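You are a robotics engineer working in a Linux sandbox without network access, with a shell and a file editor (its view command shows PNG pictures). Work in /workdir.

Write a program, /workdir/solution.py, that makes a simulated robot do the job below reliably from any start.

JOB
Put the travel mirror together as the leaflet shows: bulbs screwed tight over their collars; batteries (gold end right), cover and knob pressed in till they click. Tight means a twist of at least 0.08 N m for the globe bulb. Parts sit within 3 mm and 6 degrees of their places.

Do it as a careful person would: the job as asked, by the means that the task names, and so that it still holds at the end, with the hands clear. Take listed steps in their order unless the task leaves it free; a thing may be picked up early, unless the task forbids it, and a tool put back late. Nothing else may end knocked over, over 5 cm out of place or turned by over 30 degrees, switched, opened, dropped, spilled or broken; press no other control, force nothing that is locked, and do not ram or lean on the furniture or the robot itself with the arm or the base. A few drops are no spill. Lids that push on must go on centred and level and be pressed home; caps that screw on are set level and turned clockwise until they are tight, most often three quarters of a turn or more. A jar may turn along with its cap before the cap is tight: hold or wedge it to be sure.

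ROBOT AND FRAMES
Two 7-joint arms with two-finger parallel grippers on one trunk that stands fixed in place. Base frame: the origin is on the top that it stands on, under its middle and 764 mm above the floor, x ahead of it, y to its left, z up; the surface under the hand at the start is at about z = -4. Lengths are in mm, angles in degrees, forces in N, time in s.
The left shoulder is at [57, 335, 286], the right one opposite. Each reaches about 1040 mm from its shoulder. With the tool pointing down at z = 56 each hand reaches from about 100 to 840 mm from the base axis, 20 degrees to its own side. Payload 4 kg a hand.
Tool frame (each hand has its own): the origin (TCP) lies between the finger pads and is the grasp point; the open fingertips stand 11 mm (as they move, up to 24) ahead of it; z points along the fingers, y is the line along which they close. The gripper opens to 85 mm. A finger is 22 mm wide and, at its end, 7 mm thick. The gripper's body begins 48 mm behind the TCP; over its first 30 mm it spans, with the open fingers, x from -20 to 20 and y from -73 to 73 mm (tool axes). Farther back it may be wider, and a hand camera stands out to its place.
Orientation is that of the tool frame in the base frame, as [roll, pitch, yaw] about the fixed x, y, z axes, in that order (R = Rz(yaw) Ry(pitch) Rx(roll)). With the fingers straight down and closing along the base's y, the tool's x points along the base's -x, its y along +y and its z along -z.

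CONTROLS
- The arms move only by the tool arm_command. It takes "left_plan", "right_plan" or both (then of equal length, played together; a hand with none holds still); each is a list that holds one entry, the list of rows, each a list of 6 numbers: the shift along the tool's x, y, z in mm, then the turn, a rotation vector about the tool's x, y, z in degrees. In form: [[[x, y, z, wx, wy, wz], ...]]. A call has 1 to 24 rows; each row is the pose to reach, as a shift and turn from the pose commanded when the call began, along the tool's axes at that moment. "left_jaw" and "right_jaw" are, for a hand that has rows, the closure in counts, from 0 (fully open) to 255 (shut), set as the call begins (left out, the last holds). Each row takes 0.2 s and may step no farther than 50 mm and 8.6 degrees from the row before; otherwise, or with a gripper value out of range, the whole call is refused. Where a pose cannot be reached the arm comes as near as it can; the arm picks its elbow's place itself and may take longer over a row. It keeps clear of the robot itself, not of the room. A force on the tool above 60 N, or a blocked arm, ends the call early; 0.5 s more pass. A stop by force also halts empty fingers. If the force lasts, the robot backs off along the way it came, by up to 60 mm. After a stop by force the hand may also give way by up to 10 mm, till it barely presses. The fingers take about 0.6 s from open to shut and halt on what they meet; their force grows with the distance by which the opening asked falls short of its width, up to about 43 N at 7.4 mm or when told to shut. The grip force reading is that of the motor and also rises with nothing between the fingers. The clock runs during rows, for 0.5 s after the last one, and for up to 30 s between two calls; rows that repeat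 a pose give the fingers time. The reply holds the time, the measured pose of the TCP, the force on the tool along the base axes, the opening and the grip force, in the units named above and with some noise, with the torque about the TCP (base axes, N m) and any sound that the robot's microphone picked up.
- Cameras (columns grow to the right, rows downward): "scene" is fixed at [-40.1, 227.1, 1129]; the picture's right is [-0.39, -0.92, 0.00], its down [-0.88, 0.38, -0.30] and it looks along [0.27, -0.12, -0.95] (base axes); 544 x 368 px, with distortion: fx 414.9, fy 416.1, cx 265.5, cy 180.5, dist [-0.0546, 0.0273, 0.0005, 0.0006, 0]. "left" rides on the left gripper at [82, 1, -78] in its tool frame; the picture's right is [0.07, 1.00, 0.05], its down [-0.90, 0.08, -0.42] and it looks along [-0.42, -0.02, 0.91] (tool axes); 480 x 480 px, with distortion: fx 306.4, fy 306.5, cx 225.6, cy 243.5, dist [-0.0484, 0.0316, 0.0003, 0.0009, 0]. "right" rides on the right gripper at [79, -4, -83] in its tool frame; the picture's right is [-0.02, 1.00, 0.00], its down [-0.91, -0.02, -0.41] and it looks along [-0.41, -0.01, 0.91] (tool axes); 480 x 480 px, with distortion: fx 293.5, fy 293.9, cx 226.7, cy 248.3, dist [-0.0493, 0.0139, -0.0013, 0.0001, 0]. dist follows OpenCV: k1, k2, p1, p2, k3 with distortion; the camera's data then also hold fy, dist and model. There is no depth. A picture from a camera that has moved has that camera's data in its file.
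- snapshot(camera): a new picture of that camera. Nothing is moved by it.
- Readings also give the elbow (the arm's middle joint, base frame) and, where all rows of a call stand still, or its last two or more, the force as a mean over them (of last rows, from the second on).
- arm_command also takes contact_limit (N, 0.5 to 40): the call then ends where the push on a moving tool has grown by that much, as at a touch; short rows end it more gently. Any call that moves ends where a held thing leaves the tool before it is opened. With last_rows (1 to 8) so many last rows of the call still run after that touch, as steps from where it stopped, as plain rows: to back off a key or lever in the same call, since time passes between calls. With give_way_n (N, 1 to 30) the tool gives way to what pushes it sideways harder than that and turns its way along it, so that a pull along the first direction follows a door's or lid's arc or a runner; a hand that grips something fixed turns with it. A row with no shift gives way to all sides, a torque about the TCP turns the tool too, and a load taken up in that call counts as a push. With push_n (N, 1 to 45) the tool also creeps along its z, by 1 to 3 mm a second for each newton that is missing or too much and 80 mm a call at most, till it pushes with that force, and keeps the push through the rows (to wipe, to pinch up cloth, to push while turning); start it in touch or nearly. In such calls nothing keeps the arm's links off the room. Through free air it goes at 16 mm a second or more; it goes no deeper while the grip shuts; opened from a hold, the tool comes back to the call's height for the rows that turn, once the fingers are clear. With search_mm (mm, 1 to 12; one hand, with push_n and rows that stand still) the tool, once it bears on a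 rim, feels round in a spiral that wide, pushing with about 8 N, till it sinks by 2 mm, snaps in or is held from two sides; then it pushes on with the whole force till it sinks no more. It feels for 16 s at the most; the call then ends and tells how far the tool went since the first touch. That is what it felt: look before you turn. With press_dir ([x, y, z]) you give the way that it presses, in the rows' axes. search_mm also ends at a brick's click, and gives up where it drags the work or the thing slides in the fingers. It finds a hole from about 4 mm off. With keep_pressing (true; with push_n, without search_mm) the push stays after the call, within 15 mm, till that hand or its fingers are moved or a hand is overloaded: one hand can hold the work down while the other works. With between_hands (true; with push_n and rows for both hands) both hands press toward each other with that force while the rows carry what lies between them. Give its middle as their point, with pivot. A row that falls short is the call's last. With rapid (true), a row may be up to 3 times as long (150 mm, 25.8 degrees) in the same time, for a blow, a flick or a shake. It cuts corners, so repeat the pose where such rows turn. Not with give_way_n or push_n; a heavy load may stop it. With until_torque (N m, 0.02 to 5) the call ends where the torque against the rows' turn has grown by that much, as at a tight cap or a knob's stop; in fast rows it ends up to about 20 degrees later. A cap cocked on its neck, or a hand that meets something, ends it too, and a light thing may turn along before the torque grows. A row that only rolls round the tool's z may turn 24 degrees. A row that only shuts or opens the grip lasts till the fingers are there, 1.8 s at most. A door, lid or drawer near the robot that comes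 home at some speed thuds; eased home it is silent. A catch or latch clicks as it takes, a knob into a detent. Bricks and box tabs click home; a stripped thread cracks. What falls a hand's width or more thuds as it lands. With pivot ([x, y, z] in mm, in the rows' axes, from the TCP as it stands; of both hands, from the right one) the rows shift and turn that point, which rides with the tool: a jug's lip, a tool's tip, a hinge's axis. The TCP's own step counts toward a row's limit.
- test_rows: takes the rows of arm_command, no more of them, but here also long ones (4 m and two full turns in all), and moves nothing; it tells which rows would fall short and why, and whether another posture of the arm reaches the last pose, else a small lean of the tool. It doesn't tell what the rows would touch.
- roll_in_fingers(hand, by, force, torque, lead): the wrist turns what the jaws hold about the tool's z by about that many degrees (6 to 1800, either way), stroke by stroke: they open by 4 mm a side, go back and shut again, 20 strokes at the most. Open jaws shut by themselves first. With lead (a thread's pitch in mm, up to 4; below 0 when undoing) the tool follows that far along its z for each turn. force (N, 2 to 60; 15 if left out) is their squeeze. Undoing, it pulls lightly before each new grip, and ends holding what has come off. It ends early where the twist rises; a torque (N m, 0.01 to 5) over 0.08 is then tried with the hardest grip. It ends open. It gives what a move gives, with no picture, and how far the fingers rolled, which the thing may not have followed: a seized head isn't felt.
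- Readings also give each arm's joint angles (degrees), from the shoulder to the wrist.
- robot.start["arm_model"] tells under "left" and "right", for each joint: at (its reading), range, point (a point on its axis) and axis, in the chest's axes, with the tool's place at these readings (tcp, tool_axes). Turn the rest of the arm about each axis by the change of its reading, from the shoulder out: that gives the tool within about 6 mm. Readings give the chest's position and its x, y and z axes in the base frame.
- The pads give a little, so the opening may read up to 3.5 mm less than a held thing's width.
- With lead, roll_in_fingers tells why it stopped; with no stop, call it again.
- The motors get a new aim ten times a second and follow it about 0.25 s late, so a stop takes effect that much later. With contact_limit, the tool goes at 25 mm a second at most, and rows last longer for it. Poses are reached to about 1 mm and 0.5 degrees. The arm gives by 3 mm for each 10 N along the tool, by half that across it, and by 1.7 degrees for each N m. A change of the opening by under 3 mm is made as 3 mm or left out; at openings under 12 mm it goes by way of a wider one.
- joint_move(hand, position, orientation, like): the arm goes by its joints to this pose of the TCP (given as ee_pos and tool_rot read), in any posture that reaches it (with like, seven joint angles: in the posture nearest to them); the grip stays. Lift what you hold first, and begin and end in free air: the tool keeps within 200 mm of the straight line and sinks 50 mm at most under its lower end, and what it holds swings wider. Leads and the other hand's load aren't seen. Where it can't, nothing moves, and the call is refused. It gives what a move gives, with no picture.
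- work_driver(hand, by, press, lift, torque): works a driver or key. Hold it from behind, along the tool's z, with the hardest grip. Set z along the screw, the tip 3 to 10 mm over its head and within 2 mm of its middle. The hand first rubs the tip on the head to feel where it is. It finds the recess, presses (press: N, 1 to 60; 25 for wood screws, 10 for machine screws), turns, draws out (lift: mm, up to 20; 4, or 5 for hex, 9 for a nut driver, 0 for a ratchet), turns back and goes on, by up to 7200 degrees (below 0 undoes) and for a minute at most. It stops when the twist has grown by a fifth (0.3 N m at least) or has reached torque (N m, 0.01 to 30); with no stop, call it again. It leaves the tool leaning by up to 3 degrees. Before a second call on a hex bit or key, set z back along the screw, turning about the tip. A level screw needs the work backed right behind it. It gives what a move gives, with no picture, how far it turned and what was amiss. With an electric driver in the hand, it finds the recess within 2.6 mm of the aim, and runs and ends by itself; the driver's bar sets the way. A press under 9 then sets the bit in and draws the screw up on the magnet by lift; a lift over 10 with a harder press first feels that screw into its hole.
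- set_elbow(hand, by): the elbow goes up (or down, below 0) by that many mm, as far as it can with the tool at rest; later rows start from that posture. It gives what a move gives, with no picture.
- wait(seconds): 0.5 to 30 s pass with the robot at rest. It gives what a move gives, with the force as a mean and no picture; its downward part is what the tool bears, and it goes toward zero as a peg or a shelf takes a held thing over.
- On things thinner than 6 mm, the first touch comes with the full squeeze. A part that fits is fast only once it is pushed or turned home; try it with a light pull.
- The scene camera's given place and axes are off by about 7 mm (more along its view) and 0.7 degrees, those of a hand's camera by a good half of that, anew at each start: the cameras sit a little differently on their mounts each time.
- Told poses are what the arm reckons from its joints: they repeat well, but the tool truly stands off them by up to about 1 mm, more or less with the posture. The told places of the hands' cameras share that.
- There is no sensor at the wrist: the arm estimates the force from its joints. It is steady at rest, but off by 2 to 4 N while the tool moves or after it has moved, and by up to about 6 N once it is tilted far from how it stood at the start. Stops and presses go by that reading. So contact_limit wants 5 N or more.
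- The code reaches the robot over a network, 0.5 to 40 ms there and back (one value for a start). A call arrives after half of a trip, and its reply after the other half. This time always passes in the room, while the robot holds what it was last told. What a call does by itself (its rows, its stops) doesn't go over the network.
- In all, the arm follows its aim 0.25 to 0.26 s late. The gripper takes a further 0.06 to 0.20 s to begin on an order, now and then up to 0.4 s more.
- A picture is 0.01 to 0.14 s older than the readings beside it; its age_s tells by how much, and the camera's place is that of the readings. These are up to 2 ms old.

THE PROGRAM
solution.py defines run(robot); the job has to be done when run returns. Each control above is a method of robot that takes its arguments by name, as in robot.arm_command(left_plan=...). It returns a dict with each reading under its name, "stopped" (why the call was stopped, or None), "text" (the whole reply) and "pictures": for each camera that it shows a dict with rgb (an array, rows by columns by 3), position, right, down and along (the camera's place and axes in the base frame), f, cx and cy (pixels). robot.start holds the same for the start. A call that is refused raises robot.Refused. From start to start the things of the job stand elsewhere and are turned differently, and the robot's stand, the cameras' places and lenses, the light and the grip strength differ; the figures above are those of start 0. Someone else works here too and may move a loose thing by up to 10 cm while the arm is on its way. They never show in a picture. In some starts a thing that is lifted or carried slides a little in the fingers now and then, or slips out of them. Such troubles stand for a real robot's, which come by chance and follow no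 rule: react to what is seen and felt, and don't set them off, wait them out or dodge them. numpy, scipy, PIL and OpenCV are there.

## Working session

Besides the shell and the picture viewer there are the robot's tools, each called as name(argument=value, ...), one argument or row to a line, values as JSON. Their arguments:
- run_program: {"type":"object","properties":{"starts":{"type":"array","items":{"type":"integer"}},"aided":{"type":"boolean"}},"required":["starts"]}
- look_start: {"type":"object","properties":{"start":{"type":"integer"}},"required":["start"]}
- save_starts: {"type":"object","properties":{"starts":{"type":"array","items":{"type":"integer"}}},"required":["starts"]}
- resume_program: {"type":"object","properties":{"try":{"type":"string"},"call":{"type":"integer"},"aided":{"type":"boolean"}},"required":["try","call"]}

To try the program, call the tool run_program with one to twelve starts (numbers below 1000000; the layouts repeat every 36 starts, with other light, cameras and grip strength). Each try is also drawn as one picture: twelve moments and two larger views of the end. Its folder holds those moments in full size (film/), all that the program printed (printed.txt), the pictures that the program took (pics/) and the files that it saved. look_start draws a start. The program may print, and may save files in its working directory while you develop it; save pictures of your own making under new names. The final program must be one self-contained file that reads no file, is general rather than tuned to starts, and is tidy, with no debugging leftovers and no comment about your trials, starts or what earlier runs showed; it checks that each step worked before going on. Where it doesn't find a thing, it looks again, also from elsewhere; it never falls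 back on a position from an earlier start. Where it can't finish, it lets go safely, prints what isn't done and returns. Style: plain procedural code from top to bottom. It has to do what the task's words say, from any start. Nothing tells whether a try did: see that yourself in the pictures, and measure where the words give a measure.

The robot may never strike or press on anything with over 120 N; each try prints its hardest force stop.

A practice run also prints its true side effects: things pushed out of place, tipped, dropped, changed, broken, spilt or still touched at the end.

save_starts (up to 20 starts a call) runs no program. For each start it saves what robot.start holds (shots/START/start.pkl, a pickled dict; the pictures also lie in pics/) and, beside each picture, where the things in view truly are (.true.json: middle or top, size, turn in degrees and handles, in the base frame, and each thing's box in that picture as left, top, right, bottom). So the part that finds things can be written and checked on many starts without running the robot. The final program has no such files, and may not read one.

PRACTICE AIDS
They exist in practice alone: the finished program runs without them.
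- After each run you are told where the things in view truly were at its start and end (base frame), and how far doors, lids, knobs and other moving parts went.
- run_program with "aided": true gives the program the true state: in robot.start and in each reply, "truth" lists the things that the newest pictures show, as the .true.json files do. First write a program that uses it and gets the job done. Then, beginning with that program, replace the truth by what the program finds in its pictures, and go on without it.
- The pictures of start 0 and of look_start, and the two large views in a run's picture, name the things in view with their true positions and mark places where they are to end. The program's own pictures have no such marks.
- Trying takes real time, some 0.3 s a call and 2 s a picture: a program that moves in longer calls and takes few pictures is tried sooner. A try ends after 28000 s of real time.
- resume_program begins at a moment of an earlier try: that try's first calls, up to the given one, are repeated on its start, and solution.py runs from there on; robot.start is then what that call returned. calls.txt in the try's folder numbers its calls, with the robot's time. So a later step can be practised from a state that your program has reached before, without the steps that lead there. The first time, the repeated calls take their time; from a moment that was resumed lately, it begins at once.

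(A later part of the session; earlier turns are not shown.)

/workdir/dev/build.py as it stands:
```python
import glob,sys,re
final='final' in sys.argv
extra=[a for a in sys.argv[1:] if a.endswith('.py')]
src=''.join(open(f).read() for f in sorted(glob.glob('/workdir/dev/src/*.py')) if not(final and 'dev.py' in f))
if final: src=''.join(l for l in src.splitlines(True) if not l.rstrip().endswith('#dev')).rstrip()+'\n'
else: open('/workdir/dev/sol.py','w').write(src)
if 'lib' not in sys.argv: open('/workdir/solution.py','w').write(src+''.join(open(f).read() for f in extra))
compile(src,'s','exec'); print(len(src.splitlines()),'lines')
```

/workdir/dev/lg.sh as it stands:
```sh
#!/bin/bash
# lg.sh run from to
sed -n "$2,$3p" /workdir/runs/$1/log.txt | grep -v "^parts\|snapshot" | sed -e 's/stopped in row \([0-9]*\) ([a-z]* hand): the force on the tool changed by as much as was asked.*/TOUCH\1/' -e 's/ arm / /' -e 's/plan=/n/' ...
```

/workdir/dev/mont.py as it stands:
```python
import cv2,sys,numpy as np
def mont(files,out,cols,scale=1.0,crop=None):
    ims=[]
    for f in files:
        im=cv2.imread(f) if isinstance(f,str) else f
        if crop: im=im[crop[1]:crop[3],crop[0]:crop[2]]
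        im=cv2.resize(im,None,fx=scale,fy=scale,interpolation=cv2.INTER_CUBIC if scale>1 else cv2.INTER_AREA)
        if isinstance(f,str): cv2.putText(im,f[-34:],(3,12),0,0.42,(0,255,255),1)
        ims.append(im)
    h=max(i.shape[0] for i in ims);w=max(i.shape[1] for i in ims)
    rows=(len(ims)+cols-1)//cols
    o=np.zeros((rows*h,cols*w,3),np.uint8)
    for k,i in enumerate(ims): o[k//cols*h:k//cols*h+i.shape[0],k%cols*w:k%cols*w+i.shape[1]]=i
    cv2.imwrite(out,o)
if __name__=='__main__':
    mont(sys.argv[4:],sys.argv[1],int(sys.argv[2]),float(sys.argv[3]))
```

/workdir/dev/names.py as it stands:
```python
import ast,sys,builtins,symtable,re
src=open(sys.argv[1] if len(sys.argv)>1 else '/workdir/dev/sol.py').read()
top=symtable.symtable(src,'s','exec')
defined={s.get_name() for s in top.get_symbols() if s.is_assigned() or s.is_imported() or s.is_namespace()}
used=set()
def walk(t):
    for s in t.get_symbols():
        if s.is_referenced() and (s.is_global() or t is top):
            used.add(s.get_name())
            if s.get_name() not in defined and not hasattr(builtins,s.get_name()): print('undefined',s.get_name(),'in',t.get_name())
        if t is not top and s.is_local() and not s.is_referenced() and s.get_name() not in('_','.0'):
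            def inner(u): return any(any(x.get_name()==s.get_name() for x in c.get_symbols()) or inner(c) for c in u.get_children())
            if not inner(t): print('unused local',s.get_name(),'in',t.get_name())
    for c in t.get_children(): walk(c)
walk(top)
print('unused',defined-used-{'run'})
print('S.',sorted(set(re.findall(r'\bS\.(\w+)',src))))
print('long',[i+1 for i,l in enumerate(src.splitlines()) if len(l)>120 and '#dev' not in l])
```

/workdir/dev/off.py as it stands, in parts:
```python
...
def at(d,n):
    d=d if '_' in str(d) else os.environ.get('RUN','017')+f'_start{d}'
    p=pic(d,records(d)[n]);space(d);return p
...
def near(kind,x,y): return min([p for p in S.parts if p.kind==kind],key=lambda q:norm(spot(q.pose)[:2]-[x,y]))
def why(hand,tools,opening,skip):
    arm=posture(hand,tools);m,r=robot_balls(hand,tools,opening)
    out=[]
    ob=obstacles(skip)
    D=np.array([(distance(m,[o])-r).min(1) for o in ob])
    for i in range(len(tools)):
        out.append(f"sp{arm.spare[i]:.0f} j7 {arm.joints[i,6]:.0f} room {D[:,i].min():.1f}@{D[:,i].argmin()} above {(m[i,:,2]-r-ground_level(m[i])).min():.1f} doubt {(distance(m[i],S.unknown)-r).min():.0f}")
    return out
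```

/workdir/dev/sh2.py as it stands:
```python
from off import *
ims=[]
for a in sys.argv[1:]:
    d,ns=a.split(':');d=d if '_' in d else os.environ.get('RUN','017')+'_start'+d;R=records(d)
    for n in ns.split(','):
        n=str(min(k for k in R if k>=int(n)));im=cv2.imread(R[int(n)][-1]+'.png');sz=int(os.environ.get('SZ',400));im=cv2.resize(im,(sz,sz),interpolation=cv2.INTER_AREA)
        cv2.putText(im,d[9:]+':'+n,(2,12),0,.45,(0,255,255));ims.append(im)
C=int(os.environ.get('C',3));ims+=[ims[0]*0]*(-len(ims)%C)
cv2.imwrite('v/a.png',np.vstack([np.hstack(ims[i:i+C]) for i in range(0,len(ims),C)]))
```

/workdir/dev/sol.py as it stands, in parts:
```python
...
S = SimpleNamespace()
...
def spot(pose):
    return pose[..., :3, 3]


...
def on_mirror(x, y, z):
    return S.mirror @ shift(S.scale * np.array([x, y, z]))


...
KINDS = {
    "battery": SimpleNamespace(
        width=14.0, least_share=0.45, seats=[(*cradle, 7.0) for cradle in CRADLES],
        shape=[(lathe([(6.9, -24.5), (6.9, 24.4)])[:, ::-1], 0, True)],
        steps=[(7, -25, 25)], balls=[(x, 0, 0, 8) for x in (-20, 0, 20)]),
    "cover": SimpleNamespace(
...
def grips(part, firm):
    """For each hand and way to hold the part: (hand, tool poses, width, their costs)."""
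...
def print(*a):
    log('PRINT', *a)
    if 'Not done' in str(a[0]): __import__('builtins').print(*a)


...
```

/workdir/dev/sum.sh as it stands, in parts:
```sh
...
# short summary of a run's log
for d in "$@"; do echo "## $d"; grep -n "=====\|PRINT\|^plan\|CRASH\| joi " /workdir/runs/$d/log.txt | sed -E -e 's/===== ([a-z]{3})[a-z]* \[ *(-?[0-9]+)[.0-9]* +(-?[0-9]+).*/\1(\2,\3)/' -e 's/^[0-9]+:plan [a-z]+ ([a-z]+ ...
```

View /workdir/v/a.png

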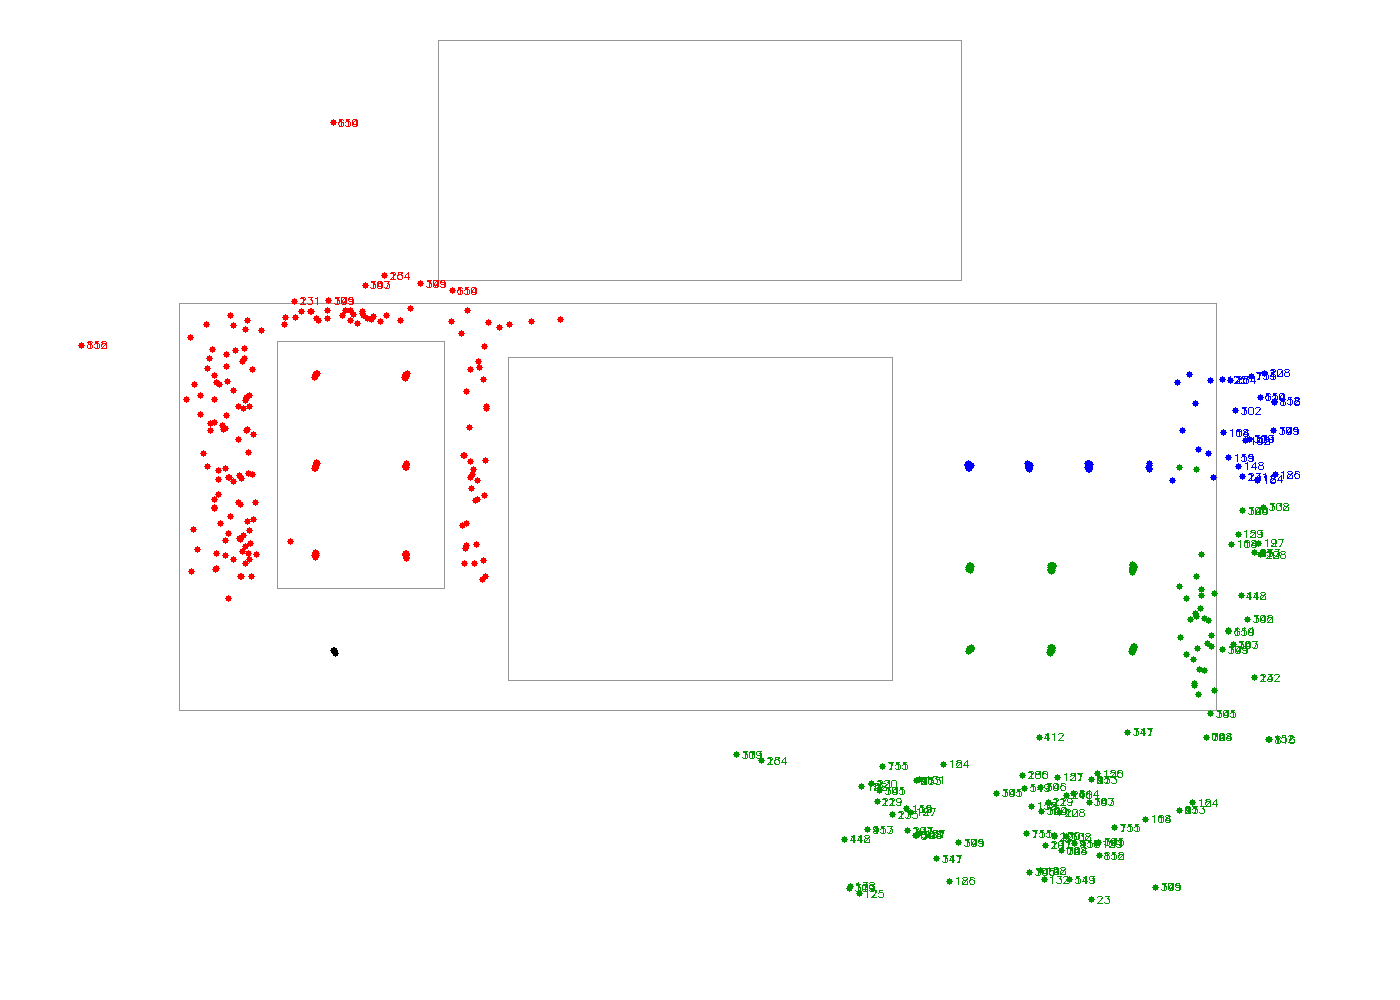

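```bash
cd /workdir; python3 dev/build.py && python3 dev/names.py solution.py | grep -v "unused local" | head -30; ls runs | grep "^01[6-9]\|^020" | tr '\n' ' '
```

```text
1981 lines
unused {'copy'}
S. ['aim', 'chance', 'eye', 'held', 'in_hand', 'kit', 'mirror', 'mount', 'overview', 'parts', 'poor_views', 'refused', 'reply', 'robot', 'scale', 'shoulder', 'sounds', 'tray', 'unknown', 'working']
long [348, 446, 717, 784, 857, 887, 1289, 1315, 1370, 1402, 1436, 1455, 1525, 1834, 1915, 1926, 1929, 1964, 1965, 1966, 1967, 1968, 1978]
016_start0 017_start36 017_start37 017_start41 017_start42 017_start45 017_start46 017_start54 017_start59 017_start61 017_start64 017_start67 017_start69 018_start42 018_start7 018_start8 019_start42 019_start61 019_start7 019_start8 020_start7 
```

run_program(
  starts=[21,22,24,26,27,29,30,32,34,35,51,38],
  aided=true,
)

```text
start 21: the program ran to its end; ended at 1149 s after 726 calls; force stops 0; side effects: none; picture: runs/025_start21/film.png
truly, at the start (base frame, mm): travel mirror middle [349.0, 16.0, 22.0], turned -89.0 degrees; chrome collar middle [124.0, -131.0, 2.0], turned -137.0 degrees; chrome collar middle [313.0, -268.0, 11.0], turned -89.0 degrees; chrome collar middle [313.0, -334.0, 11.0], turned -89.0 degrees; chrome collar middle [297.0, -400.0, 11.0], turned 146.0 degrees; chrome collar middle [247.0, -268.0, 11.0], turned -89.0 degrees; chrome collar middle [126.0, -269.0, 2.0], turned 95.0 degrees; globe bulb middle [463.0, 254.0, 33.0], turned -89.0 degrees; globe bulb middle [462.0, 327.0, 33.0], turned -89.0 degrees; globe bulb middle [378.0, 196.0, 22.0], turned -71.0 degrees; globe bulb middle [459.0, 410.0, 23.0], turned 148.0 degrees; globe bulb middle [318.0, 253.0, 33.0], turned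 -89.0 degrees; globe bulb middle [380.0, 381.0, 23.0], turned -131.0 degrees; battery middle [394.0, -200.0, 10.0], turned 1.0 degrees; battery middle [469.0, -394.0, 10.0], turned 167.0 degrees; battery middle [395.0, -297.0, 10.0], turned -179.0 degrees
truly, at the end (base frame, mm): travel mirror middle [349.0, 16.0, 22.0], turned -90.0 degrees; chrome collar middle [312.0, -106.0, 32.0], turned -16.0 degrees; chrome collar middle [311.0, 138.0, 32.0], turned -89.0 degrees; chrome collar middle [378.0, 139.0, 32.0], turned -88.0 degrees; chrome collar middle [443.0, 138.0, 32.0], turned 114.0 degrees; chrome collar middle [379.0, -105.0, 32.0], turned 15.0 degrees; chrome collar middle [445.0, -105.0, 32.0], turned 170.0 degrees; globe bulb middle [443.0, 139.0, 53.0], turned 120.0 degrees; globe bulb middle [312.0, 138.0, 53.0], turned 45.0 degrees; globe bulb middle [445.0, -105.0, 53.0], turned 36.0 degrees; globe bulb middle [379.0, -105.0, 53.0], turned 119.0 degrees; globe bulb middle [378.0, 138.0, 53.0], turned 107.0 degrees; globe bulb middle [313.0, -106.0, 53.0], turned -166.0 degrees; battery cover middle [245.0, 43.0, 34.0], turned -90.0 degrees; dimmer knob middle [246.0, -108.0, 33.0], turned -61.0 degrees; dragon t-shirt middle [120.0, -740.0, 36.0], its own corners (two of the hem, then the upper outer ends) [[-16.0, -697.0, -4.0], [120.0, -722.0, -4.0], [35.0, -817.0, -3.0], [50.0, -662.0, -5.0]], the middle of its top edge [259.0, -748.0, 3.0], 13% lying open

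start 22: the program ran to its end; ended at 1207 s after 737 calls; force stops 0; side effects: none; picture: runs/025_start22/film.png
truly, at the start (base frame, mm): travel mirror middle [354.0, 76.0, 26.0], turned -98.0 degrees; chrome collar middle [120.0, -33.0, 6.0], turned -90.0 degrees; chrome collar middle [274.0, -204.0, 15.0], turned -98.0 degrees; chrome collar middle [265.0, -270.0, 15.0], turned -98.0 degrees; chrome collar middle [240.0, -323.0, 15.0], turned -179.0 degrees; chrome collar middle [208.0, -195.0, 15.0], turned -98.0 degrees; chrome collar middle [56.0, -176.0, 6.0], turned 137.0 degrees; globe bulb middle [560.0, 327.0, 26.0], turned 85.0 degrees; globe bulb middle [516.0, 372.0, 37.0], turned -22.0 degrees; globe bulb middle [507.0, 428.0, 26.0], turned 156.0 degrees; globe bulb middle [442.0, 382.0, 37.0], turned 77.0 degrees; globe bulb middle [381.0, 451.0, 26.0], turned 137.0 degrees; globe bulb middle [369.0, 393.0, 37.0], turned 64.0 degrees; battery middle [367.0, -149.0, 14.0], turned -8.0 degrees; battery middle [360.0, -197.0, 14.0], turned 172.0 degrees; battery middle [353.0, -246.0, 14.0], turned 172.0 degrees
truly, at the end (base frame, mm): travel mirror middle [355.0, 76.0, 26.0], turned -98.0 degrees; chrome collar middle [368.0, -50.0, 36.0], turned 7.0 degrees; chrome collar middle [434.0, -60.0, 36.0], turned 14.0 degrees; chrome collar middle [334.0, 204.0, 36.0], turned -90.0 degrees; chrome collar middle [401.0, 196.0, 36.0], turned -172.0 degrees; chrome collar middle [467.0, 186.0, 36.0], turned -123.0 degrees; chrome collar middle [302.0, -41.0, 36.0], turned -156.0 degrees; globe bulb middle [434.0, -60.0, 57.0], turned 168.0 degrees; globe bulb middle [334.0, 204.0, 57.0], turned 84.0 degrees; globe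 bulb middle [301.0, -42.0, 57.0], turned -1.0 degrees; globe bulb middle [467.0, 187.0, 57.0], turned -132.0 degrees; globe bulb middle [368.0, -51.0, 57.0], turned -132.0 degrees; globe bulb middle [401.0, 195.0, 57.0], turned -159.0 degrees; battery cover middle [254.0, 118.0, 38.0], turned -98.0 degrees; dimmer knob middle [234.0, -35.0, 37.0], turned -60.0 degrees; dragon t-shirt middle [14.0, -637.0, 39.0], its own corners (two of the hem, then the upper outer ends) [[-114.0, -574.0, 0.0], [17.0, -619.0, -1.0], [-81.0, -700.0, 1.0], [-43.0, -549.0, -1.0]], the middle of its top edge [151.0, -665.0, 7.0], 13% lying open

start 24: the program ran to its end; ended at 1262 s after 817 calls; force stops 0; side effects: none; picture: runs/025_start24/film.png
truly, at the start (base frame, mm): travel mirror middle [364.0, -134.0, 21.0], turned -79.0 degrees; chrome collar middle [479.0, -516.0, 10.0], turned 75.0 degrees; chrome collar middle [381.0, -417.0, 10.0], turned -79.0 degrees; chrome collar middle [381.0, -539.0, 10.0], turned -176.0 degrees; chrome collar middle [325.0, -593.0, 1.0], turned -180.0 degrees; chrome collar middle [317.0, -430.0, 10.0], turned -79.0 degrees; globe bulb middle [264.0, 240.0, 22.0], turned -21.0 degrees; globe bulb middle [444.0, 252.0, 22.0], turned -146.0 degrees; globe bulb middle [360.0, 105.0, 32.0], turned -79.0 degrees; globe bulb middle [471.0, 147.0, 24.0], turned 17.0 degrees; globe bulb middle [455.0, 64.0, 21.0], turned -38.0 degrees; globe bulb middle [384.0, 237.0, 21.0], turned 133.0 degrees; battery middle [449.0, -336.0, 9.0], turned 11.0 degrees; battery middle [458.0, -383.0, 9.0], turned -169.0 degrees; battery middle [467.0, -430.0, 9.0], turned -169.0 degrees; battery middle [531.0, -505.0, 9.0], turned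 -137.0 degrees
truly, at the end (base frame, mm): travel mirror middle [363.0, -134.0, 21.0], turned -79.0 degrees; chrome collar middle [479.0, -234.0, 31.0], turned 148.0 degrees; chrome collar middle [351.0, -260.0, 31.0], turned -7.0 degrees; chrome collar middle [368.0, -9.0, 31.0], turned 167.0 degrees; chrome collar middle [305.0, -23.0, 31.0], turned -153.0 degrees; chrome collar middle [415.0, -247.0, 31.0], turned 38.0 degrees; chrome collar middle [432.0, 3.0, 31.0], turned -41.0 degrees; globe bulb middle [368.0, -10.0, 52.0], turned 55.0 degrees; globe bulb middle [304.0, -22.0, 52.0], turned -39.0 degrees; globe bulb middle [432.0, 3.0, 52.0], turned 88.0 degrees; globe bulb middle [415.0, -247.0, 52.0], turned -41.0 degrees; globe bulb middle [479.0, -234.0, 52.0], turned 96.0 degrees; globe bulb middle [351.0, -260.0, 52.0], turned -55.0 degrees; battery cover middle [257.0, -128.0, 33.0], turned -79.0 degrees; dimmer knob middle [286.0, -274.0, 32.0], turned -48.0 degrees; dragon t-shirt middle [281.0, -919.0, 35.0], its own corners (two of the hem, then the upper outer ends) [[139.0, -903.0, -4.0], [278.0, -902.0, -5.0], [212.0, -1011.0, -3.0], [197.0, -856.0, -5.0]], the middle of its top edge [419.0, -901.0, 3.0], 13% lying open

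start 26: the program ran to its end; ended at 1409 s after 866 calls; force stops 0; side effects: none; picture: runs/025_start26/film.png
truly, at the start (base frame, mm): travel mirror middle [335.0, 52.0, 25.0], turned -97.0 degrees; chrome collar middle [273.0, -154.0, 15.0], turned -97.0 degrees; chrome collar middle [266.0, -218.0, 15.0], turned -97.0 degrees; chrome collar middle [258.0, -281.0, 15.0], turned -97.0 degrees; chrome collar middle [142.0, 27.0, 6.0], turned -75.0 degrees; chrome collar middle [202.0, -210.0, 15.0], turned -97.0 degrees; chrome collar middle [195.0, -274.0, 15.0], turned -97.0 degrees; globe bulb middle [434.0, 432.0, 26.0], turned 89.0 degrees; globe bulb middle [555.0, 274.0, 14.0], turned -5.0 degrees; globe bulb middle [500.0, 421.0, 26.0], turned -84.0 degrees; globe bulb middle [412.0, 346.0, 37.0], turned -97.0 degrees; globe bulb middle [335.0, 237.0, 28.0], turned -123.0 degrees; globe bulb middle [349.0, 419.0, 26.0], turned 154.0 degrees; battery middle [353.0, -162.0, 14.0], turned -7.0 degrees; battery middle [347.0, -209.0, 14.0], turned 173.0 degrees; battery middle [393.0, -374.0, 11.0], turned 85.0 degrees
truly, at the end (base frame, mm): travel mirror middle [336.0, 53.0, 25.0], turned -97.0 degrees; chrome collar middle [413.0, -76.0, 36.0], turned 2.0 degrees; chrome collar middle [314.0, 175.0, 36.0], turned -104.0 degrees; chrome collar middle [286.0, -61.0, 36.0], turned 39.0 degrees; chrome collar middle [350.0, -68.0, 36.0], turned -3.0 degrees; globe bulb middle [350.0, -68.0, 56.0], turned 101.0 degrees; globe bulb middle [414.0, -76.0, 56.0], turned -3.0 degrees; globe bulb middle [314.0, 175.0, 56.0], turned -65.0 degrees; globe bulb middle [378.0, 167.0, 56.0], turned -115.0 degrees; globe bulb middle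 [287.0, -61.0, 56.0], turned -83.0 degrees; battery cover middle [239.0, 91.0, 37.0], turned -96.0 degrees; dimmer knob middle [222.0, -55.0, 37.0], turned -57.0 degrees; dragon t-shirt middle [13.0, -669.0, 40.0], its own corners (two of the hem, then the upper outer ends) [[-116.0, -610.0, 1.0], [16.0, -652.0, 0.0], [-81.0, -735.0, 2.0], [-47.0, -583.0, 0.0]], the middle of its top edge [151.0, -694.0, 8.0], 13% lying open; laptop power button middle [398.0, -813.0, 8.0], slid to -0.0 (shut 0.0, open 2.0); laptop middle [376.0, -632.0, 7.0], turned -108.0 degrees
truly, parts that move: laptop power button slides from 0 (shut) to 2 (open) mm: -0 at the start, -0 to -0 on the way, -0 at the end

start 27: the program ran to its end; ended at 1207 s after 754 calls; force stops 0; side effects: none; picture: runs/025_start27/film.png
truly, at the start (base frame, mm): travel mirror middle [338.0, 81.0, 24.0], turned -81.0 degrees; chrome collar middle [336.0, -142.0, 13.0], turned -81.0 degrees; chrome collar middle [346.0, -207.0, 13.0], turned -81.0 degrees; chrome collar middle [357.0, -272.0, 13.0], turned -81.0 degrees; chrome collar middle [126.0, -111.0, 5.0], turned 38.0 degrees; chrome collar middle [289.0, -333.0, 13.0], turned -61.0 degrees; chrome collar middle [292.0, -283.0, 13.0], turned -81.0 degrees; globe bulb middle [415.0, 336.0, 36.0], turned -81.0 degrees; globe bulb middle [460.0, 369.0, 25.0], turned -142.0 degrees; globe bulb middle [313.0, 454.0, 33.0], turned 7.0 degrees; globe bulb middle [259.0, 442.0, 26.0], turned 36.0 degrees; globe bulb middle [420.0, 513.0, 25.0], turned 59.0 degrees; globe bulb middle [265.0, 246.0, 21.0], turned -97.0 degrees; battery middle [417.0, -127.0, 13.0], turned 9.0 degrees; battery middle [425.0, -175.0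, 13.0], turned -171.0 degrees; battery middle [433.0, -223.0, 13.0], turned -171.0 degrees
truly, at the end (base frame, mm): travel mirror middle [340.0, 83.0, 24.0], turned -81.0 degrees; chrome collar middle [389.0, -34.0, 35.0], turned -26.0 degrees; chrome collar middle [349.0, 208.0, 35.0], turned -152.0 degrees; chrome collar middle [323.0, -45.0, 35.0], turned -41.0 degrees; chrome collar middle [454.0, -23.0, 35.0], turned 96.0 degrees; chrome collar middle [414.0, 219.0, 35.0], turned -171.0 degrees; chrome collar middle [283.0, 197.0, 35.0], turned -131.0 degrees; globe bulb middle [414.0, 219.0, 56.0], turned 98.0 degrees; globe bulb middle [323.0, -44.0, 56.0], turned -122.0 degrees; globe bulb middle [283.0, 198.0, 56.0], turned 153.0 degrees; globe bulb middle [454.0, -23.0, 56.0], turned -58.0 degrees; globe bulb middle [389.0, -34.0, 56.0], turned 76.0 degrees; globe bulb middle [349.0, 209.0, 56.0], turned -137.0 degrees; battery cover middle [232.0, 93.0, 37.0], turned -80.0 degrees; dimmer knob middle [257.0, -57.0, 36.0], turned -42.0 degrees; dragon t-shirt middle [229.0, -701.0, 38.0], its own corners (two of the hem, then the upper outer ends) [[88.0, -680.0, -1.0], [226.0, -683.0, -2.0], [156.0, -791.0, 0.0], [147.0, -635.0, -2.0]], the middle of its top edge [368.0, -687.0, 6.0], 13% lying open

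start 29: the program ran to its end; ended at 1413 s after 892 calls; force stops 0; side effects: none; picture: runs/025_start29/film.png
truly, at the start (base frame, mm): travel mirror middle [305.0, 126.0, 22.0], turned -84.0 degrees; chrome collar middle [319.0, -269.0, 11.0], turned 162.0 degrees; chrome collar middle [79.0, -171.0, 3.0], turned 150.0 degrees; chrome collar middle [229.0, -281.0, 11.0], turned -98.0 degrees; chrome collar middle [79.0, -62.0, 3.0], turned -2.0 degrees; chrome collar middle [231.0, -159.0, 11.0], turned -84.0 degrees; chrome collar middle [237.0, -223.0, 11.0], turned -84.0 degrees; globe bulb middle [356.0, 496.0, 23.0], turned -126.0 degrees; globe bulb middle [432.0, 434.0, 23.0], turned 169.0 degrees; globe bulb middle [325.0, 360.0, 33.0], turned -84.0 degrees; globe bulb middle [263.0, 501.0, 23.0], turned -40.0 degrees; globe bulb middle [255.0, 353.0, 33.0], turned -84.0 degrees; globe bulb middle [442.0, 308.0, 23.0], turned -60.0 degrees; battery middle [368.0, -80.0, 11.0], turned 6.0 degrees; battery middle [373.0, -127.0, 11.0], turned -174.0 degrees; battery middle [377.0, -174.0, 11.0], turned -174.0 degrees
truly, at the end (base frame, mm): travel mirror middle [305.0, 128.0, 22.0], turned -84.0 degrees; chrome collar middle [385.0, 255.0, 32.0], turned 122.0 degrees; chrome collar middle [282.0, 6.0, 32.0], turned -115.0 degrees; chrome collar middle [345.0, 13.0, 32.0], turned 29.0 degrees; chrome collar middle [321.0, 249.0, 32.0], turned 19.0 degrees; chrome collar middle [256.0, 242.0, 32.0], turned -66.0 degrees; chrome collar middle [408.0, 20.0, 32.0], turned 41.0 degrees; globe bulb middle [282.0, 6.0, 52.0], turned -38.0 degrees; globe bulb middle [257.0, 242.0, 52.0], turned -158.0 degrees; globe bulb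 middle [321.0, 249.0, 52.0], turned -156.0 degrees; globe bulb middle [345.0, 13.0, 52.0], turned 170.0 degrees; globe bulb middle [384.0, 256.0, 52.0], turned 173.0 degrees; globe bulb middle [409.0, 19.0, 52.0], turned -175.0 degrees; battery cover middle [202.0, 144.0, 34.0], turned 96.0 degrees; dimmer knob middle [217.0, -3.0, 33.0], turned 13.0 degrees; dragon t-shirt middle [144.0, -647.0, 36.0], its own corners (two of the hem, then the upper outer ends) [[5.0, -617.0, -3.0], [143.0, -629.0, -3.0], [66.0, -732.0, -2.0], [67.0, -576.0, -4.0]], the middle of its top edge [284.0, -643.0, 4.0], 13% lying open

start 30: the program ran to its end; ended at 1356 s after 839 calls; force stops 0; side effects: none; picture: runs/025_start30/film.png
truly, at the start (base frame, mm): travel mirror middle [348.0, 199.0, 24.0], turned -90.0 degrees; chrome collar middle [358.0, -244.0, 5.0], turned 162.0 degrees; chrome collar middle [309.0, -77.0, 14.0], turned -90.0 degrees; chrome collar middle [269.0, -201.0, 14.0], turned 76.0 degrees; chrome collar middle [244.0, -77.0, 14.0], turned -90.0 degrees; chrome collar middle [99.0, -89.0, 5.0], turned 142.0 degrees; globe bulb middle [449.0, 383.0, 26.0], turned -126.0 degrees; globe bulb middle [507.0, 525.0, 25.0], turned 165.0 degrees; globe bulb middle [443.0, 603.0, 25.0], turned 58.0 degrees; globe bulb middle [393.0, 501.0, 36.0], turned -90.0 degrees; globe bulb middle [345.0, 383.0, 25.0], turned 75.0 degrees; globe bulb middle [322.0, 554.0, 25.0], turned -112.0 degrees; battery middle [389.0, -13.0, 13.0], turned 0.0 degrees; battery middle [389.0, -60.0, 13.0], turned 180.0 degrees; battery middle [389.0, -107.0, 13.0], turned 180.0 degrees; battery middle [434.0, -222.0, 9.0], turned -64.0 degrees
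truly, at the end (base frame, mm): travel mirror middle [349.0, 201.0, 24.0], turned -90.0 degrees; chrome collar middle [377.0, 82.0, 35.0], turned -152.0 degrees; chrome collar middle [314.0, 320.0, 35.0], turned -75.0 degrees; chrome collar middle [442.0, 320.0, 35.0], turned 78.0 degrees; chrome collar middle [378.0, 320.0, 35.0], turned -124.0 degrees; chrome collar middle [313.0, 82.0, 35.0], turned 31.0 degrees; chrome collar middle [441.0, 82.0, 35.0], turned -67.0 degrees; globe bulb middle [378.0, 320.0, 55.0], turned 8.0 degrees; globe bulb middle [377.0, 82.0, 55.0], turned -68.0 degrees; globe bulb middle [313.0, 82.0, 55.0], turned -108.0 degrees; globe bulb middle [442.0, 320.0, 55.0], turned 147.0 degrees; globe bulb middle [313.0, 320.0, 55.0], turned -149.0 degrees; globe bulb middle [441.0, 82.0, 55.0], turned -32.0 degrees; battery cover middle [248.0, 227.0, 36.0], turned 90.0 degrees; dimmer knob middle [248.0, 80.0, 35.0], turned -22.0 degrees; dragon t-shirt middle [107.0, -553.0, 39.0], its own corners (two of the hem, then the upper outer ends) [[-28.0, -508.0, -1.0], [108.0, -535.0, -1.0], [21.0, -629.0, 1.0], [38.0, -474.0, -1.0]], the middle of its top edge [246.0, -563.0, 7.0], 13% lying open

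start 32: the program ran to its end; ended at 1256 s after 801 calls; force stops 0; side effects: none; picture: runs/025_start32/film.png
truly, at the start (base frame, mm): travel mirror middle [364.0, -104.0, 25.0], turned -76.0 degrees; chrome collar middle [379.0, -330.0, 13.0], turned -76.0 degrees; chrome collar middle [199.0, -436.0, 5.0], turned 143.0 degrees; chrome collar middle [412.0, -460.0, 13.0], turned -76.0 degrees; chrome collar middle [480.0, -537.0, 5.0], turned 84.0 degrees; chrome collar middle [330.0, -411.0, 13.0], turned -76.0 degrees; chrome collar middle [360.0, -528.0, 13.0], turned -166.0 degrees; globe bulb middle [421.0, 160.0, 36.0], turned -34.0 degrees; globe bulb middle [308.0, 274.0, 26.0], turned -135.0 degrees; globe bulb middle [335.0, 80.0, 26.0], turned -124.0 degrees; globe bulb middle [462.0, 218.0, 26.0], turned -63.0 degrees; globe bulb middle [369.0, 284.0, 26.0], turned -130.0 degrees; globe bulb middle [259.0, 196.0, 36.0], turned 172.0 degrees; battery middle [461.0, -309.0, 13.0], turned 14.0 degrees; battery middle [532.0, -473.0, 13.0], turned 44.0 degrees; battery middle [484.0, -405.0, 13.0], turned -166.0 degrees
truly, at the end (base frame, mm): travel mirror middle [364.0, -104.0, 25.0], turned -76.0 degrees; chrome collar middle [362.0, 23.0, 35.0], turned -108.0 degrees; chrome collar middle [427.0, 41.0, 35.0], turned 82.0 degrees; chrome collar middle [489.0, -202.0, 35.0], turned 58.0 degrees; chrome collar middle [424.0, -218.0, 35.0], turned 115.0 degrees; chrome collar middle [297.0, 8.0, 35.0], turned -105.0 degrees; chrome collar middle [359.0, -234.0, 35.0], turned -94.0 degrees; globe bulb middle [428.0, 41.0, 57.0], turned 60.0 degrees; globe bulb middle [358.0, -234.0, 57.0], turned 46.0 degrees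; globe bulb middle [424.0, -218.0, 57.0], turned -64.0 degrees; globe bulb middle [489.0, -201.0, 57.0], turned 28.0 degrees; globe bulb middle [297.0, 8.0, 57.0], turned 60.0 degrees; globe bulb middle [362.0, 24.0, 57.0], turned -91.0 degrees; battery cover middle [255.0, -103.0, 37.0], turned -76.0 degrees; dimmer knob middle [293.0, -253.0, 36.0], turned -46.0 degrees; dragon t-shirt middle [317.0, -892.0, 38.0], its own corners (two of the hem, then the upper outer ends) [[175.0, -882.0, -2.0], [313.0, -875.0, -2.0], [252.0, -987.0, 0.0], [230.0, -833.0, -2.0]], the middle of its top edge [454.0, -867.0, 6.0], 13% lying open

start 34: the program ran to its end; ended at 1412 s after 860 calls; force stops 0; side effects: none; picture: runs/025_start34/film.png
truly, at the start (base frame, mm): travel mirror middle [323.0, 127.0, 19.0], turned -82.0 degrees; chrome collar middle [314.0, -96.0, 8.0], turned -82.0 degrees; chrome collar middle [323.0, -162.0, 8.0], turned -82.0 degrees; chrome collar middle [332.0, -228.0, 8.0], turned -82.0 degrees; chrome collar middle [305.0, -326.0, -1.0], turned -101.0 degrees; chrome collar middle [76.0, -179.0, -1.0], turned 2.0 degrees; chrome collar middle [146.0, -178.0, -1.0], turned 102.0 degrees; globe bulb middle [240.0, 486.0, 19.0], turned 177.0 degrees; globe bulb middle [427.0, 526.0, 19.0], turned -146.0 degrees; globe bulb middle [348.0, 325.0, 21.0], turned -93.0 degrees; globe bulb middle [324.0, 443.0, 30.0], turned -10.0 degrees; globe bulb middle [301.0, 508.0, 19.0], turned 116.0 degrees; globe bulb middle [251.0, 433.0, 30.0], turned 37.0 degrees; battery middle [396.0, -84.0, 7.0], turned 8.0 degrees; battery middle [402.0, -133.0, 7.0], turned -172.0 degrees; battery middle [409.0, -181.0, 7.0], turned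 -172.0 degrees
truly, at the end (base frame, mm): travel mirror middle [324.0, 127.0, 19.0], turned -82.0 degrees; chrome collar middle [436.0, 18.0, 29.0], turned 16.0 degrees; chrome collar middle [270.0, 244.0, 29.0], turned -74.0 degrees; chrome collar middle [304.0, 1.0, 29.0], turned 16.0 degrees; chrome collar middle [402.0, 263.0, 29.0], turned -138.0 degrees; chrome collar middle [369.0, 10.0, 29.0], turned 69.0 degrees; chrome collar middle [336.0, 253.0, 29.0], turned 121.0 degrees; globe bulb middle [270.0, 244.0, 50.0], turned 86.0 degrees; globe bulb middle [369.0, 9.0, 50.0], turned 129.0 degrees; globe bulb middle [435.0, 18.0, 50.0], turned 78.0 degrees; globe bulb middle [336.0, 253.0, 50.0], turned -122.0 degrees; globe bulb middle [304.0, 0.0, 50.0], turned 24.0 degrees; globe bulb middle [402.0, 262.0, 50.0], turned -61.0 degrees; battery cover middle [216.0, 140.0, 31.0], turned 98.0 degrees; dimmer knob middle [237.0, -11.0, 30.0], turned -29.0 degrees; dragon t-shirt middle [191.0, -652.0, 32.0], its own corners (two of the hem, then the upper outer ends) [[51.0, -627.0, -7.0], [189.0, -634.0, -8.0], [116.0, -739.0, -6.0], [112.0, -584.0, -8.0]], the middle of its top edge [330.0, -642.0, 0.0], 13% lying open

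start 35: the program ran to its end; ended at 1265 s after 764 calls; force stops 0; side effects: none; picture: runs/025_start35/film.png
truly, at the start (base frame, mm): travel mirror middle [334.0, 33.0, 21.0], turned -82.0 degrees; chrome collar middle [345.0, -373.0, 10.0], turned 171.0 degrees; chrome collar middle [336.0, -255.0, 10.0], turned -82.0 degrees; chrome collar middle [346.0, -320.0, 10.0], turned -82.0 degrees; chrome collar middle [294.0, -410.0, 6.0], turned -76.0 degrees; chrome collar middle [271.0, -264.0, 10.0], turned -82.0 degrees; chrome collar middle [151.0, -312.0, 1.0], turned -141.0 degrees; globe bulb middle [410.0, 419.0, 22.0], turned -142.0 degrees; globe bulb middle [264.0, 392.0, 22.0], turned -106.0 degrees; globe bulb middle [485.0, 329.0, 9.0], turned 15.0 degrees; globe bulb middle [332.0, 348.0, 32.0], turned 52.0 degrees; globe bulb middle [351.0, 437.0, 22.0], turned 116.0 degrees; globe bulb middle [260.0, 338.0, 32.0], turned -7.0 degrees; battery middle [409.0, -176.0, 9.0], turned 8.0 degrees; battery middle [415.0, -225.0, 9.0], turned -172.0 degrees; battery middle [422.0, -273.0, 9.0], turned -172.0 degrees
truly, at the end (base frame, mm): travel mirror middle [333.0, 32.0, 21.0], turned -82.0 degrees; chrome collar middle [313.0, -95.0, 31.0], turned -121.0 degrees; chrome collar middle [444.0, -76.0, 31.0], turned 31.0 degrees; chrome collar middle [410.0, 166.0, 31.0], turned -100.0 degrees; chrome collar middle [279.0, 147.0, 31.0], turned -20.0 degrees; chrome collar middle [379.0, -86.0, 31.0], turned 15.0 degrees; globe bulb middle [379.0, -86.0, 52.0], turned -153.0 degrees; globe bulb middle [445.0, -76.0, 52.0], turned 170.0 degrees; globe bulb middle [314.0, -95.0, 52.0], turned 13.0 degrees; globe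 bulb middle [345.0, 157.0, 52.0], turned -18.0 degrees; globe bulb middle [279.0, 148.0, 52.0], turned 40.0 degrees; globe bulb middle [411.0, 167.0, 52.0], turned -77.0 degrees; battery cover middle [226.0, 44.0, 33.0], turned -82.0 degrees; dimmer knob middle [248.0, -106.0, 32.0], turned -46.0 degrees; dragon t-shirt middle [209.0, -747.0, 34.0], its own corners (two of the hem, then the upper outer ends) [[69.0, -723.0, -5.0], [207.0, -729.0, -5.0], [135.0, -835.0, -4.0], [129.0, -679.0, -6.0]], the middle of its top edge [348.0, -735.0, 2.0], 13% lying open; rust skirt middle [315.0, 809.0, 3.0], its own corners (two of the hem, then the upper outer ends) [[70.0, 1020.0, -1.0], [141.0, 537.0, -5.0], [560.0, 669.0, -5.0], [513.0, 1014.0, -2.0]], the middle of its top edge [535.0, 852.0, -5.0], 100% lying open

start 51: the program ran to its end; ended at 2014 s after 872 calls; force stops 0; side effects: none; picture: runs/025_start51/film.png
truly, at the start (base frame, mm): travel mirror middle [365.0, 92.0, 19.0], turned -93.0 degrees; chrome collar middle [330.0, -351.0, -1.0], turned -81.0 degrees; chrome collar middle [311.0, -196.0, 8.0], turned -93.0 degrees; chrome collar middle [308.0, -264.0, 8.0], turned -93.0 degrees; chrome collar middle [247.0, -126.0, 8.0], turned -93.0 degrees; chrome collar middle [244.0, -193.0, 8.0], turned -93.0 degrees; chrome collar middle [81.0, -221.0, -1.0], turned -139.0 degrees; globe bulb middle [500.0, 267.0, 20.0], turned -66.0 degrees; globe bulb middle [542.0, 366.0, 20.0], turned -121.0 degrees; globe bulb middle [421.0, 332.0, 31.0], turned -27.0 degrees; globe bulb middle [425.0, 407.0, 31.0], turned -179.0 degrees; globe bulb middle [512.0, 476.0, 20.0], turned 111.0 degrees; globe bulb middle [384.0, 465.0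, 20.0], turned 148.0 degrees; battery middle [399.0, -132.0, 7.0], turned -3.0 degrees; battery middle [464.0, -319.0, 7.0], turned -51.0 degrees; battery middle [394.0, -231.0, 7.0], turned 177.0 degrees
truly, at the end (base frame, mm): travel mirror middle [364.0, 91.0, 19.0], turned -93.0 degrees; chrome collar middle [387.0, -34.0, 30.0], turned 67.0 degrees; chrome collar middle [334.0, 218.0, 30.0], turned -153.0 degrees; chrome collar middle [456.0, -38.0, 30.0], turned 40.0 degrees; chrome collar middle [468.0, 212.0, 30.0], turned -139.0 degrees; chrome collar middle [320.0, -31.0, 30.0], turned -65.0 degrees; chrome collar middle [401.0, 214.0, 30.0], turned 83.0 degrees; globe bulb middle [388.0, -35.0, 51.0], turned -155.0 degrees; globe bulb middle [333.0, 218.0, 51.0], turned -74.0 degrees; globe bulb middle [468.0, 211.0, 51.0], turned -123.0 degrees; globe bulb middle [400.0, 215.0, 51.0], turned 42.0 degrees; globe bulb middle [320.0, -31.0, 51.0], turned -16.0 degrees; globe bulb middle [455.0, -38.0, 51.0], turned 163.0 degrees; battery middle [399.0, -132.0, 8.0], turned -3.0 degrees; battery middle [463.0, -319.0, 8.0], turned -51.0 degrees; battery middle [393.0, -231.0, 8.0], turned 177.0 degrees
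Not done: 4 x battery.
Not done: 1 x cover.

start 38: the program ran to its end; ended at 1238 s after 759 calls; force stops 0; side effects: none; picture: runs/025_start38/film.png
truly, at the start (base frame, mm): travel mirror middle [375.0, 53.0, 26.0], turned -101.0 degrees; chrome collar middle [295.0, -158.0, 15.0], turned -101.0 degrees; chrome collar middle [282.0, -224.0, 15.0], turned -101.0 degrees; chrome collar middle [270.0, -289.0, 15.0], turned -101.0 degrees; chrome collar middle [229.0, -145.0, 15.0], turned -101.0 degrees; chrome collar middle [96.0, -199.0, 7.0], turned -29.0 degrees; chrome collar middle [204.0, -277.0, 15.0], turned -101.0 degrees; globe bulb middle [538.0, 439.0, 27.0], turned 128.0 degrees; globe bulb middle [550.0, 341.0, 38.0], turned -101.0 degrees; globe bulb middle [595.0, 329.0, 27.0], turned 169.0 degrees; globe bulb middle [477.0, 355.0, 38.0], turned -101.0 degrees; globe bulb middle [377.0, 249.0, 24.0], turned -18.0 degrees; globe bulb middle [386.0, 445.0, 27.0], turned 142.0 degrees; battery middle [377.0, -172.0, 15.0], turned -11.0 degrees; battery middle [368.0, -221.0, 15.0], turned 169.0 degrees; battery middle [359.0, -269.0, 15.0], turned 169.0 degrees
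truly, at the end (base frame, mm): travel mirror middle [376.0, 52.0, 26.0], turned -101.0 degrees; chrome collar middle [383.0, -76.0, 37.0], turned -1.0 degrees; chrome collar middle [494.0, 156.0, 37.0], turned -159.0 degrees; chrome collar middle [362.0, 180.0, 37.0], turned -97.0 degrees; chrome collar middle [428.0, 169.0, 37.0], turned -131.0 degrees; chrome collar middle [316.0, -63.0, 37.0], turned 7.0 degrees; chrome collar middle [449.0, -89.0, 37.0], turned -56.0 degrees; globe bulb middle [383.0, -76.0, 58.0], turned 111.0 degrees; globe bulb middle [362.0, 181.0, 58.0], turned 67.0 degrees; globe bulb middle [317.0, -64.0, 58.0], turned -53.0 degrees; globe bulb middle [494.0, 156.0, 58.0], turned 37.0 degrees; globe bulb middle [428.0, 168.0, 58.0], turned 57.0 degrees; globe bulb middle [449.0, -88.0, 58.0], turned 111.0 degrees; battery cover middle [278.0, 98.0, 39.0], turned 79.0 degrees; dimmer knob middle [250.0, -53.0, 38.0], turned -37.0 degrees; dragon t-shirt middle [3.0, -644.0, 40.0], its own corners (two of the hem, then the upper outer ends) [[-122.0, -576.0, 0.0], [7.0, -626.0, 0.0], [-95.0, -703.0, 2.0], [-51.0, -554.0, 0.0]], the middle of its top edge [138.0, -679.0, 8.0], 13% lying open
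```

```bash
cd /workdir; export OMP_NUM_THREADS=1; ls runs | grep "^02[2-9]" | tr '\n' ' '; for d in runs/025*; do echo "$d: $(grep -c . $d/printed.txt) $(grep -n 'PRINT\|CRASH\|search' $d/log.txt | grep -v sear= | sed -E 's/PRINT Trouble: //' | cut -c1-70 | tr '\n' '|')"; done; RUN=025 C=4 SZ=400 python3 dev/sh2.py 51:50,60,80,130
```

```text
025_start21 025_start22 025_start24 025_start26 025_start27 025_start29 025_start30 025_start32 025_start34 025_start35 025_start38 025_start51 runs/025_start21: 0 104:the battery is no longer where it was|
runs/025_start22: 0 114:the battery is no longer where it was|
runs/025_start24: 0 
runs/025_start26: 0 111:the fingers did not close on the battery's sides|157:the battery is no longer where it was|
runs/025_start27: 0 258:the cover did not click|
runs/025_start29: 0 545:the bulb is not where it was seen|684:the left arm stopped: out of reach|861:the bulb is not where it was seen|1019:the bulb is not where it was seen|1054:the left arm cannot get there|
runs/025_start30: 0 
runs/025_start32: 0 
runs/025_start34: 0 671:the bulb is not where it was seen|1008:the right arm cannot get there|
runs/025_start35: 0 
runs/025_start38: 0 
runs/025_start51: 2 10:the left arm stopped: out of reach|120:no way was found to take the battery|126:no way was found to take the battery|132:no way was found to take the battery|141:no way was found to take the battery|150:no way was found to take the battery|159:no way was found to take the battery|168:no way was found to take the battery|177:no way was found to take the battery|186:no way was found to take the battery|195:no way was found to take the battery|204:no way was found to take the battery|213:no way was found to take the battery|222:no way was found to take the battery|231:no way was found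 to take the battery|240:no way was found to take the battery|249:no way was found to take the battery|258:no way was found to take the battery|267:no way was found to take the battery|276:no way was found to take the battery|285:no way was found to take the battery|294:no way was found to take the battery|303:no way was found to take the battery|309:no way was found to take the battery|318:no way was found to take the battery|327:no way was found to take the battery|337:no way was found to take the battery|346:no way was found to take the battery|355:no way was found to take the battery|735:the bulb is not where it was seen|759:the bulb is no longer where it was|772:the bulb is not where it was seen|1162:PRINT Not done: 4 x battery.|1163:PRINT Not done: 1 x cover.|
```

View /workdir/v/a.png

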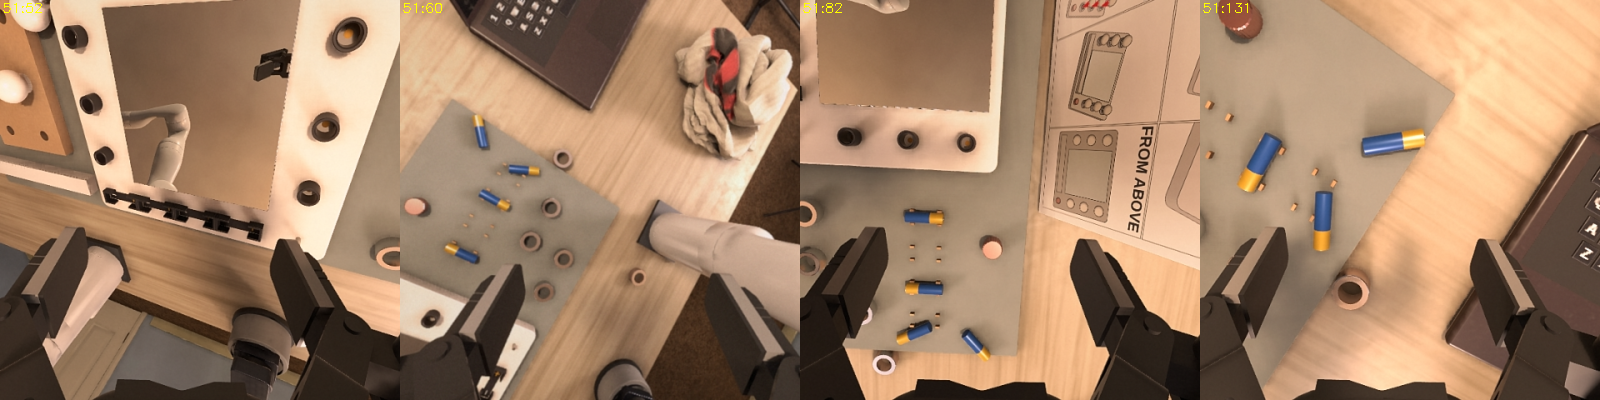

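```bash
cd /workdir; export OMP_NUM_THREADS=1; dev/lg.sh 025_start51 1 12 200; dev/lg.sh 025_start51 106 126 260; grep "^parts" runs/025_start51/log.txt | sed -n '16p;20p;60p' | cut -c1-420; cat > dev/t62.py <<'E'
from off import *
p=at('025_start51',131)
for q in S.parts: print(q.kind,spot(q.pose).round(),(inv(S.mirror)@q.pose)[:3,3].round(),round(q.share,2),q.seat) if abs((inv(S.mirror)@q.pose)[0,3])<200 else 0
part=near('battery',394,-231)
print([(h,len(t),round(w),c.min().round(1)) for h,t,w,c in grips(part,True)][:4])
for seat in KINDS['battery'].seats:
    g=grips(part,True)[0];tools=on_mirror(*seat)@inv(part.pose)@g[1]
    print(why(g[0],tools,g[2]+8,part))
E
sed -i 's/ doubt {(distance(m\[i\],S.unknown)-r).min():.0f}/ doubt {(S.unknown(m[i])-r).min():.0f}/' dev/off.py; python3 dev/t62.py
```

```text
bodies [236808]
#2 t6 l n24 p [297.9, 677.4, 338.7] F [ 2 0 -2] Tz -0.05 op 85.2/0 j [ 80 -23 117 84 21 85 36]
#3 t8 l n12 p [136.8, 763.3, 344.2] F [ 1 -1 0] Tz 0.02 op 85.2/0 j [ 70 -20 140 80 13 85 -9]
#5 t14 r n24 p [389.5, -633.9, 339.7] F [ 0 -1 0] Tz -0.20 op 85.2/0 j [-28 19 23 78 -7 84 56]
#6 t17 r n13 p [136.1, -763.5, 345.3] F [0 1 0] Tz -0.02 op 85.2/0 j [-49 21 46 79 -14 86 14]
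#8 test left hand would fall short: row 13, 14, 15 (row 13: joint 1 at its end (1 is at the shoulder); short by 33.0 mm and 3.0 degrees; another posture of the reaches the last pose)
#10 t22 l n24,jaw=0 p [385.4, 60.5, 408.8] F [ 3 0 -1] Tz 0.01 op 85.2/0 j [169 -16 105 83 29 87 -71]
#11 t24 l n5,jaw=0 p [367.0, 19.7, 413.2] F [ 3 -3 0] Tz 0.00 op 85.2/0 j [176 -26 91 80 41 94 -84] left hand out of reach, approached as far as the arm can: row 2 (row 2: joint 1 at its end (1 is at 
PRINT Trouble: the left stopped: out of reach
#13 t28 l n16,jaw=0 p [371.3, 17.9, 417.5] F [ 2 0 -1] Tz -0.16 op 85.2/0 j [167 -44 72 76 40 98 9]
#14 t30 set l by=98.2 p [371.4, 17.8, 417.8] F [ 1 -1 1] Tz -0.10 op 85.2/0 j [168 -19 115 76 5 85 41]
direction 90.00 123.90 1.00
direction 90.00 90.00 0.98
===== battery [ 393.34 -231.89 7.71] -> [ 58.7 -106. 7. ]
#117 t198 l n21 p [135.2, 762.4, 343.6] F [ 0 -1 -1] Tz 0.10 op 85.2/0 j [-51 20 43 80 -14 86 13]
#118 t198 l n1 p [136.0, 762.8, 345.5] F [ 0 -1 -1] Tz 0.08 op 85.2/0 j [-51 20 43 79 -14 86 13]
#120 t204 r n24,jaw=0 p [386.1, -279.8, 253.3] F [0 1 0] Tz 0.07 op 85.2/0 j [-19 9 -11 111 -19 65 102]
#121 t205 r n4,jaw=0 p [385.2, -280.2, 122.9] F [1 0 0] Tz -0.05 op 85.2/0 j [-19 23 -13 123 -22 40 111]
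measured battery [ 393.59 -231.75 8.13] 0.00 [0.99] TRUE err [-0.4 -0.8 1.1] tilt 8
PRINT Trouble: no way was found to take the battery
===== battery [ 397.62 -131.32 8.05] -> [ 58.7 -106. 7. ]
#124 t231 r n6,jaw=0 p [390.6, -179.4, 123.2] F [ 0 1 -1] Tz -0.04 op 85.2/0 j [ -3 24 -14 123 -25 35 96]
measured battery [ 397.5 -132.7 8.13] 0.00 [0.93] TRUE err [-1.5 -0.7 1.1] tilt 8
PRINT Trouble: no way was found to take the battery
parts col[307,-264] bat[393,-231] bat[377,-299] col[311,-197] col[330,-351] bat[463,-318] kno[485,-173] col[244,-193] col[247,-126] col[80,-221] bat[398,-132] cov[240,130] kno[600,-34] cov[271,402] bul[421,334] bul[426,408] bul[497,275] bul[391,461] bul[515,470] bul[548,376]
parts col[307,-264] bat[394,-231] bat[376,-299] col[311,-197] col[330,-351] bat[463,-318] kno[485,-173] col[244,-193] col[247,-126] col[80,-221] bat[398,-132] cov[240,130] kno[600,-34] cov[271,402] bul[421,334] bul[426,408] bul[497,275] bul[391,461] bul[515,470] bul[548,376]
parts bat[396,-231] bat[398,-132] cov[240,130] kno[600,-34] cov[272,386] bul[425,407] bat[379,-300] bat[463,-319] bul[506,-159]
cover [240. 130.  20.] [ -32. -126.   -3.] 0.85 None
knob [600. -34.   0.] [114. 242. -23.] 0.8 None
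bulb [497. 275.  21.] [-189.  125.   -2.] 0.88 None
[('right', 1, 14, np.float64(0.1)), ('right', 2, 14, np.float64(0.4)), ('right', 2, 14, np.float64(0.7)), ('right', 1, 14, np.float64(1.1))]
['sp37 j7 18 room -3.7@39 above 2.9 doubt 38']
['sp41 j7 20 room -3.4@39 above 2.9 doubt 38']
['sp46 j7 22 room -3.1@39 above 2.9 doubt 38']
['sp52 j7 25 room -2.9@39 above 2.9 doubt 38']
```

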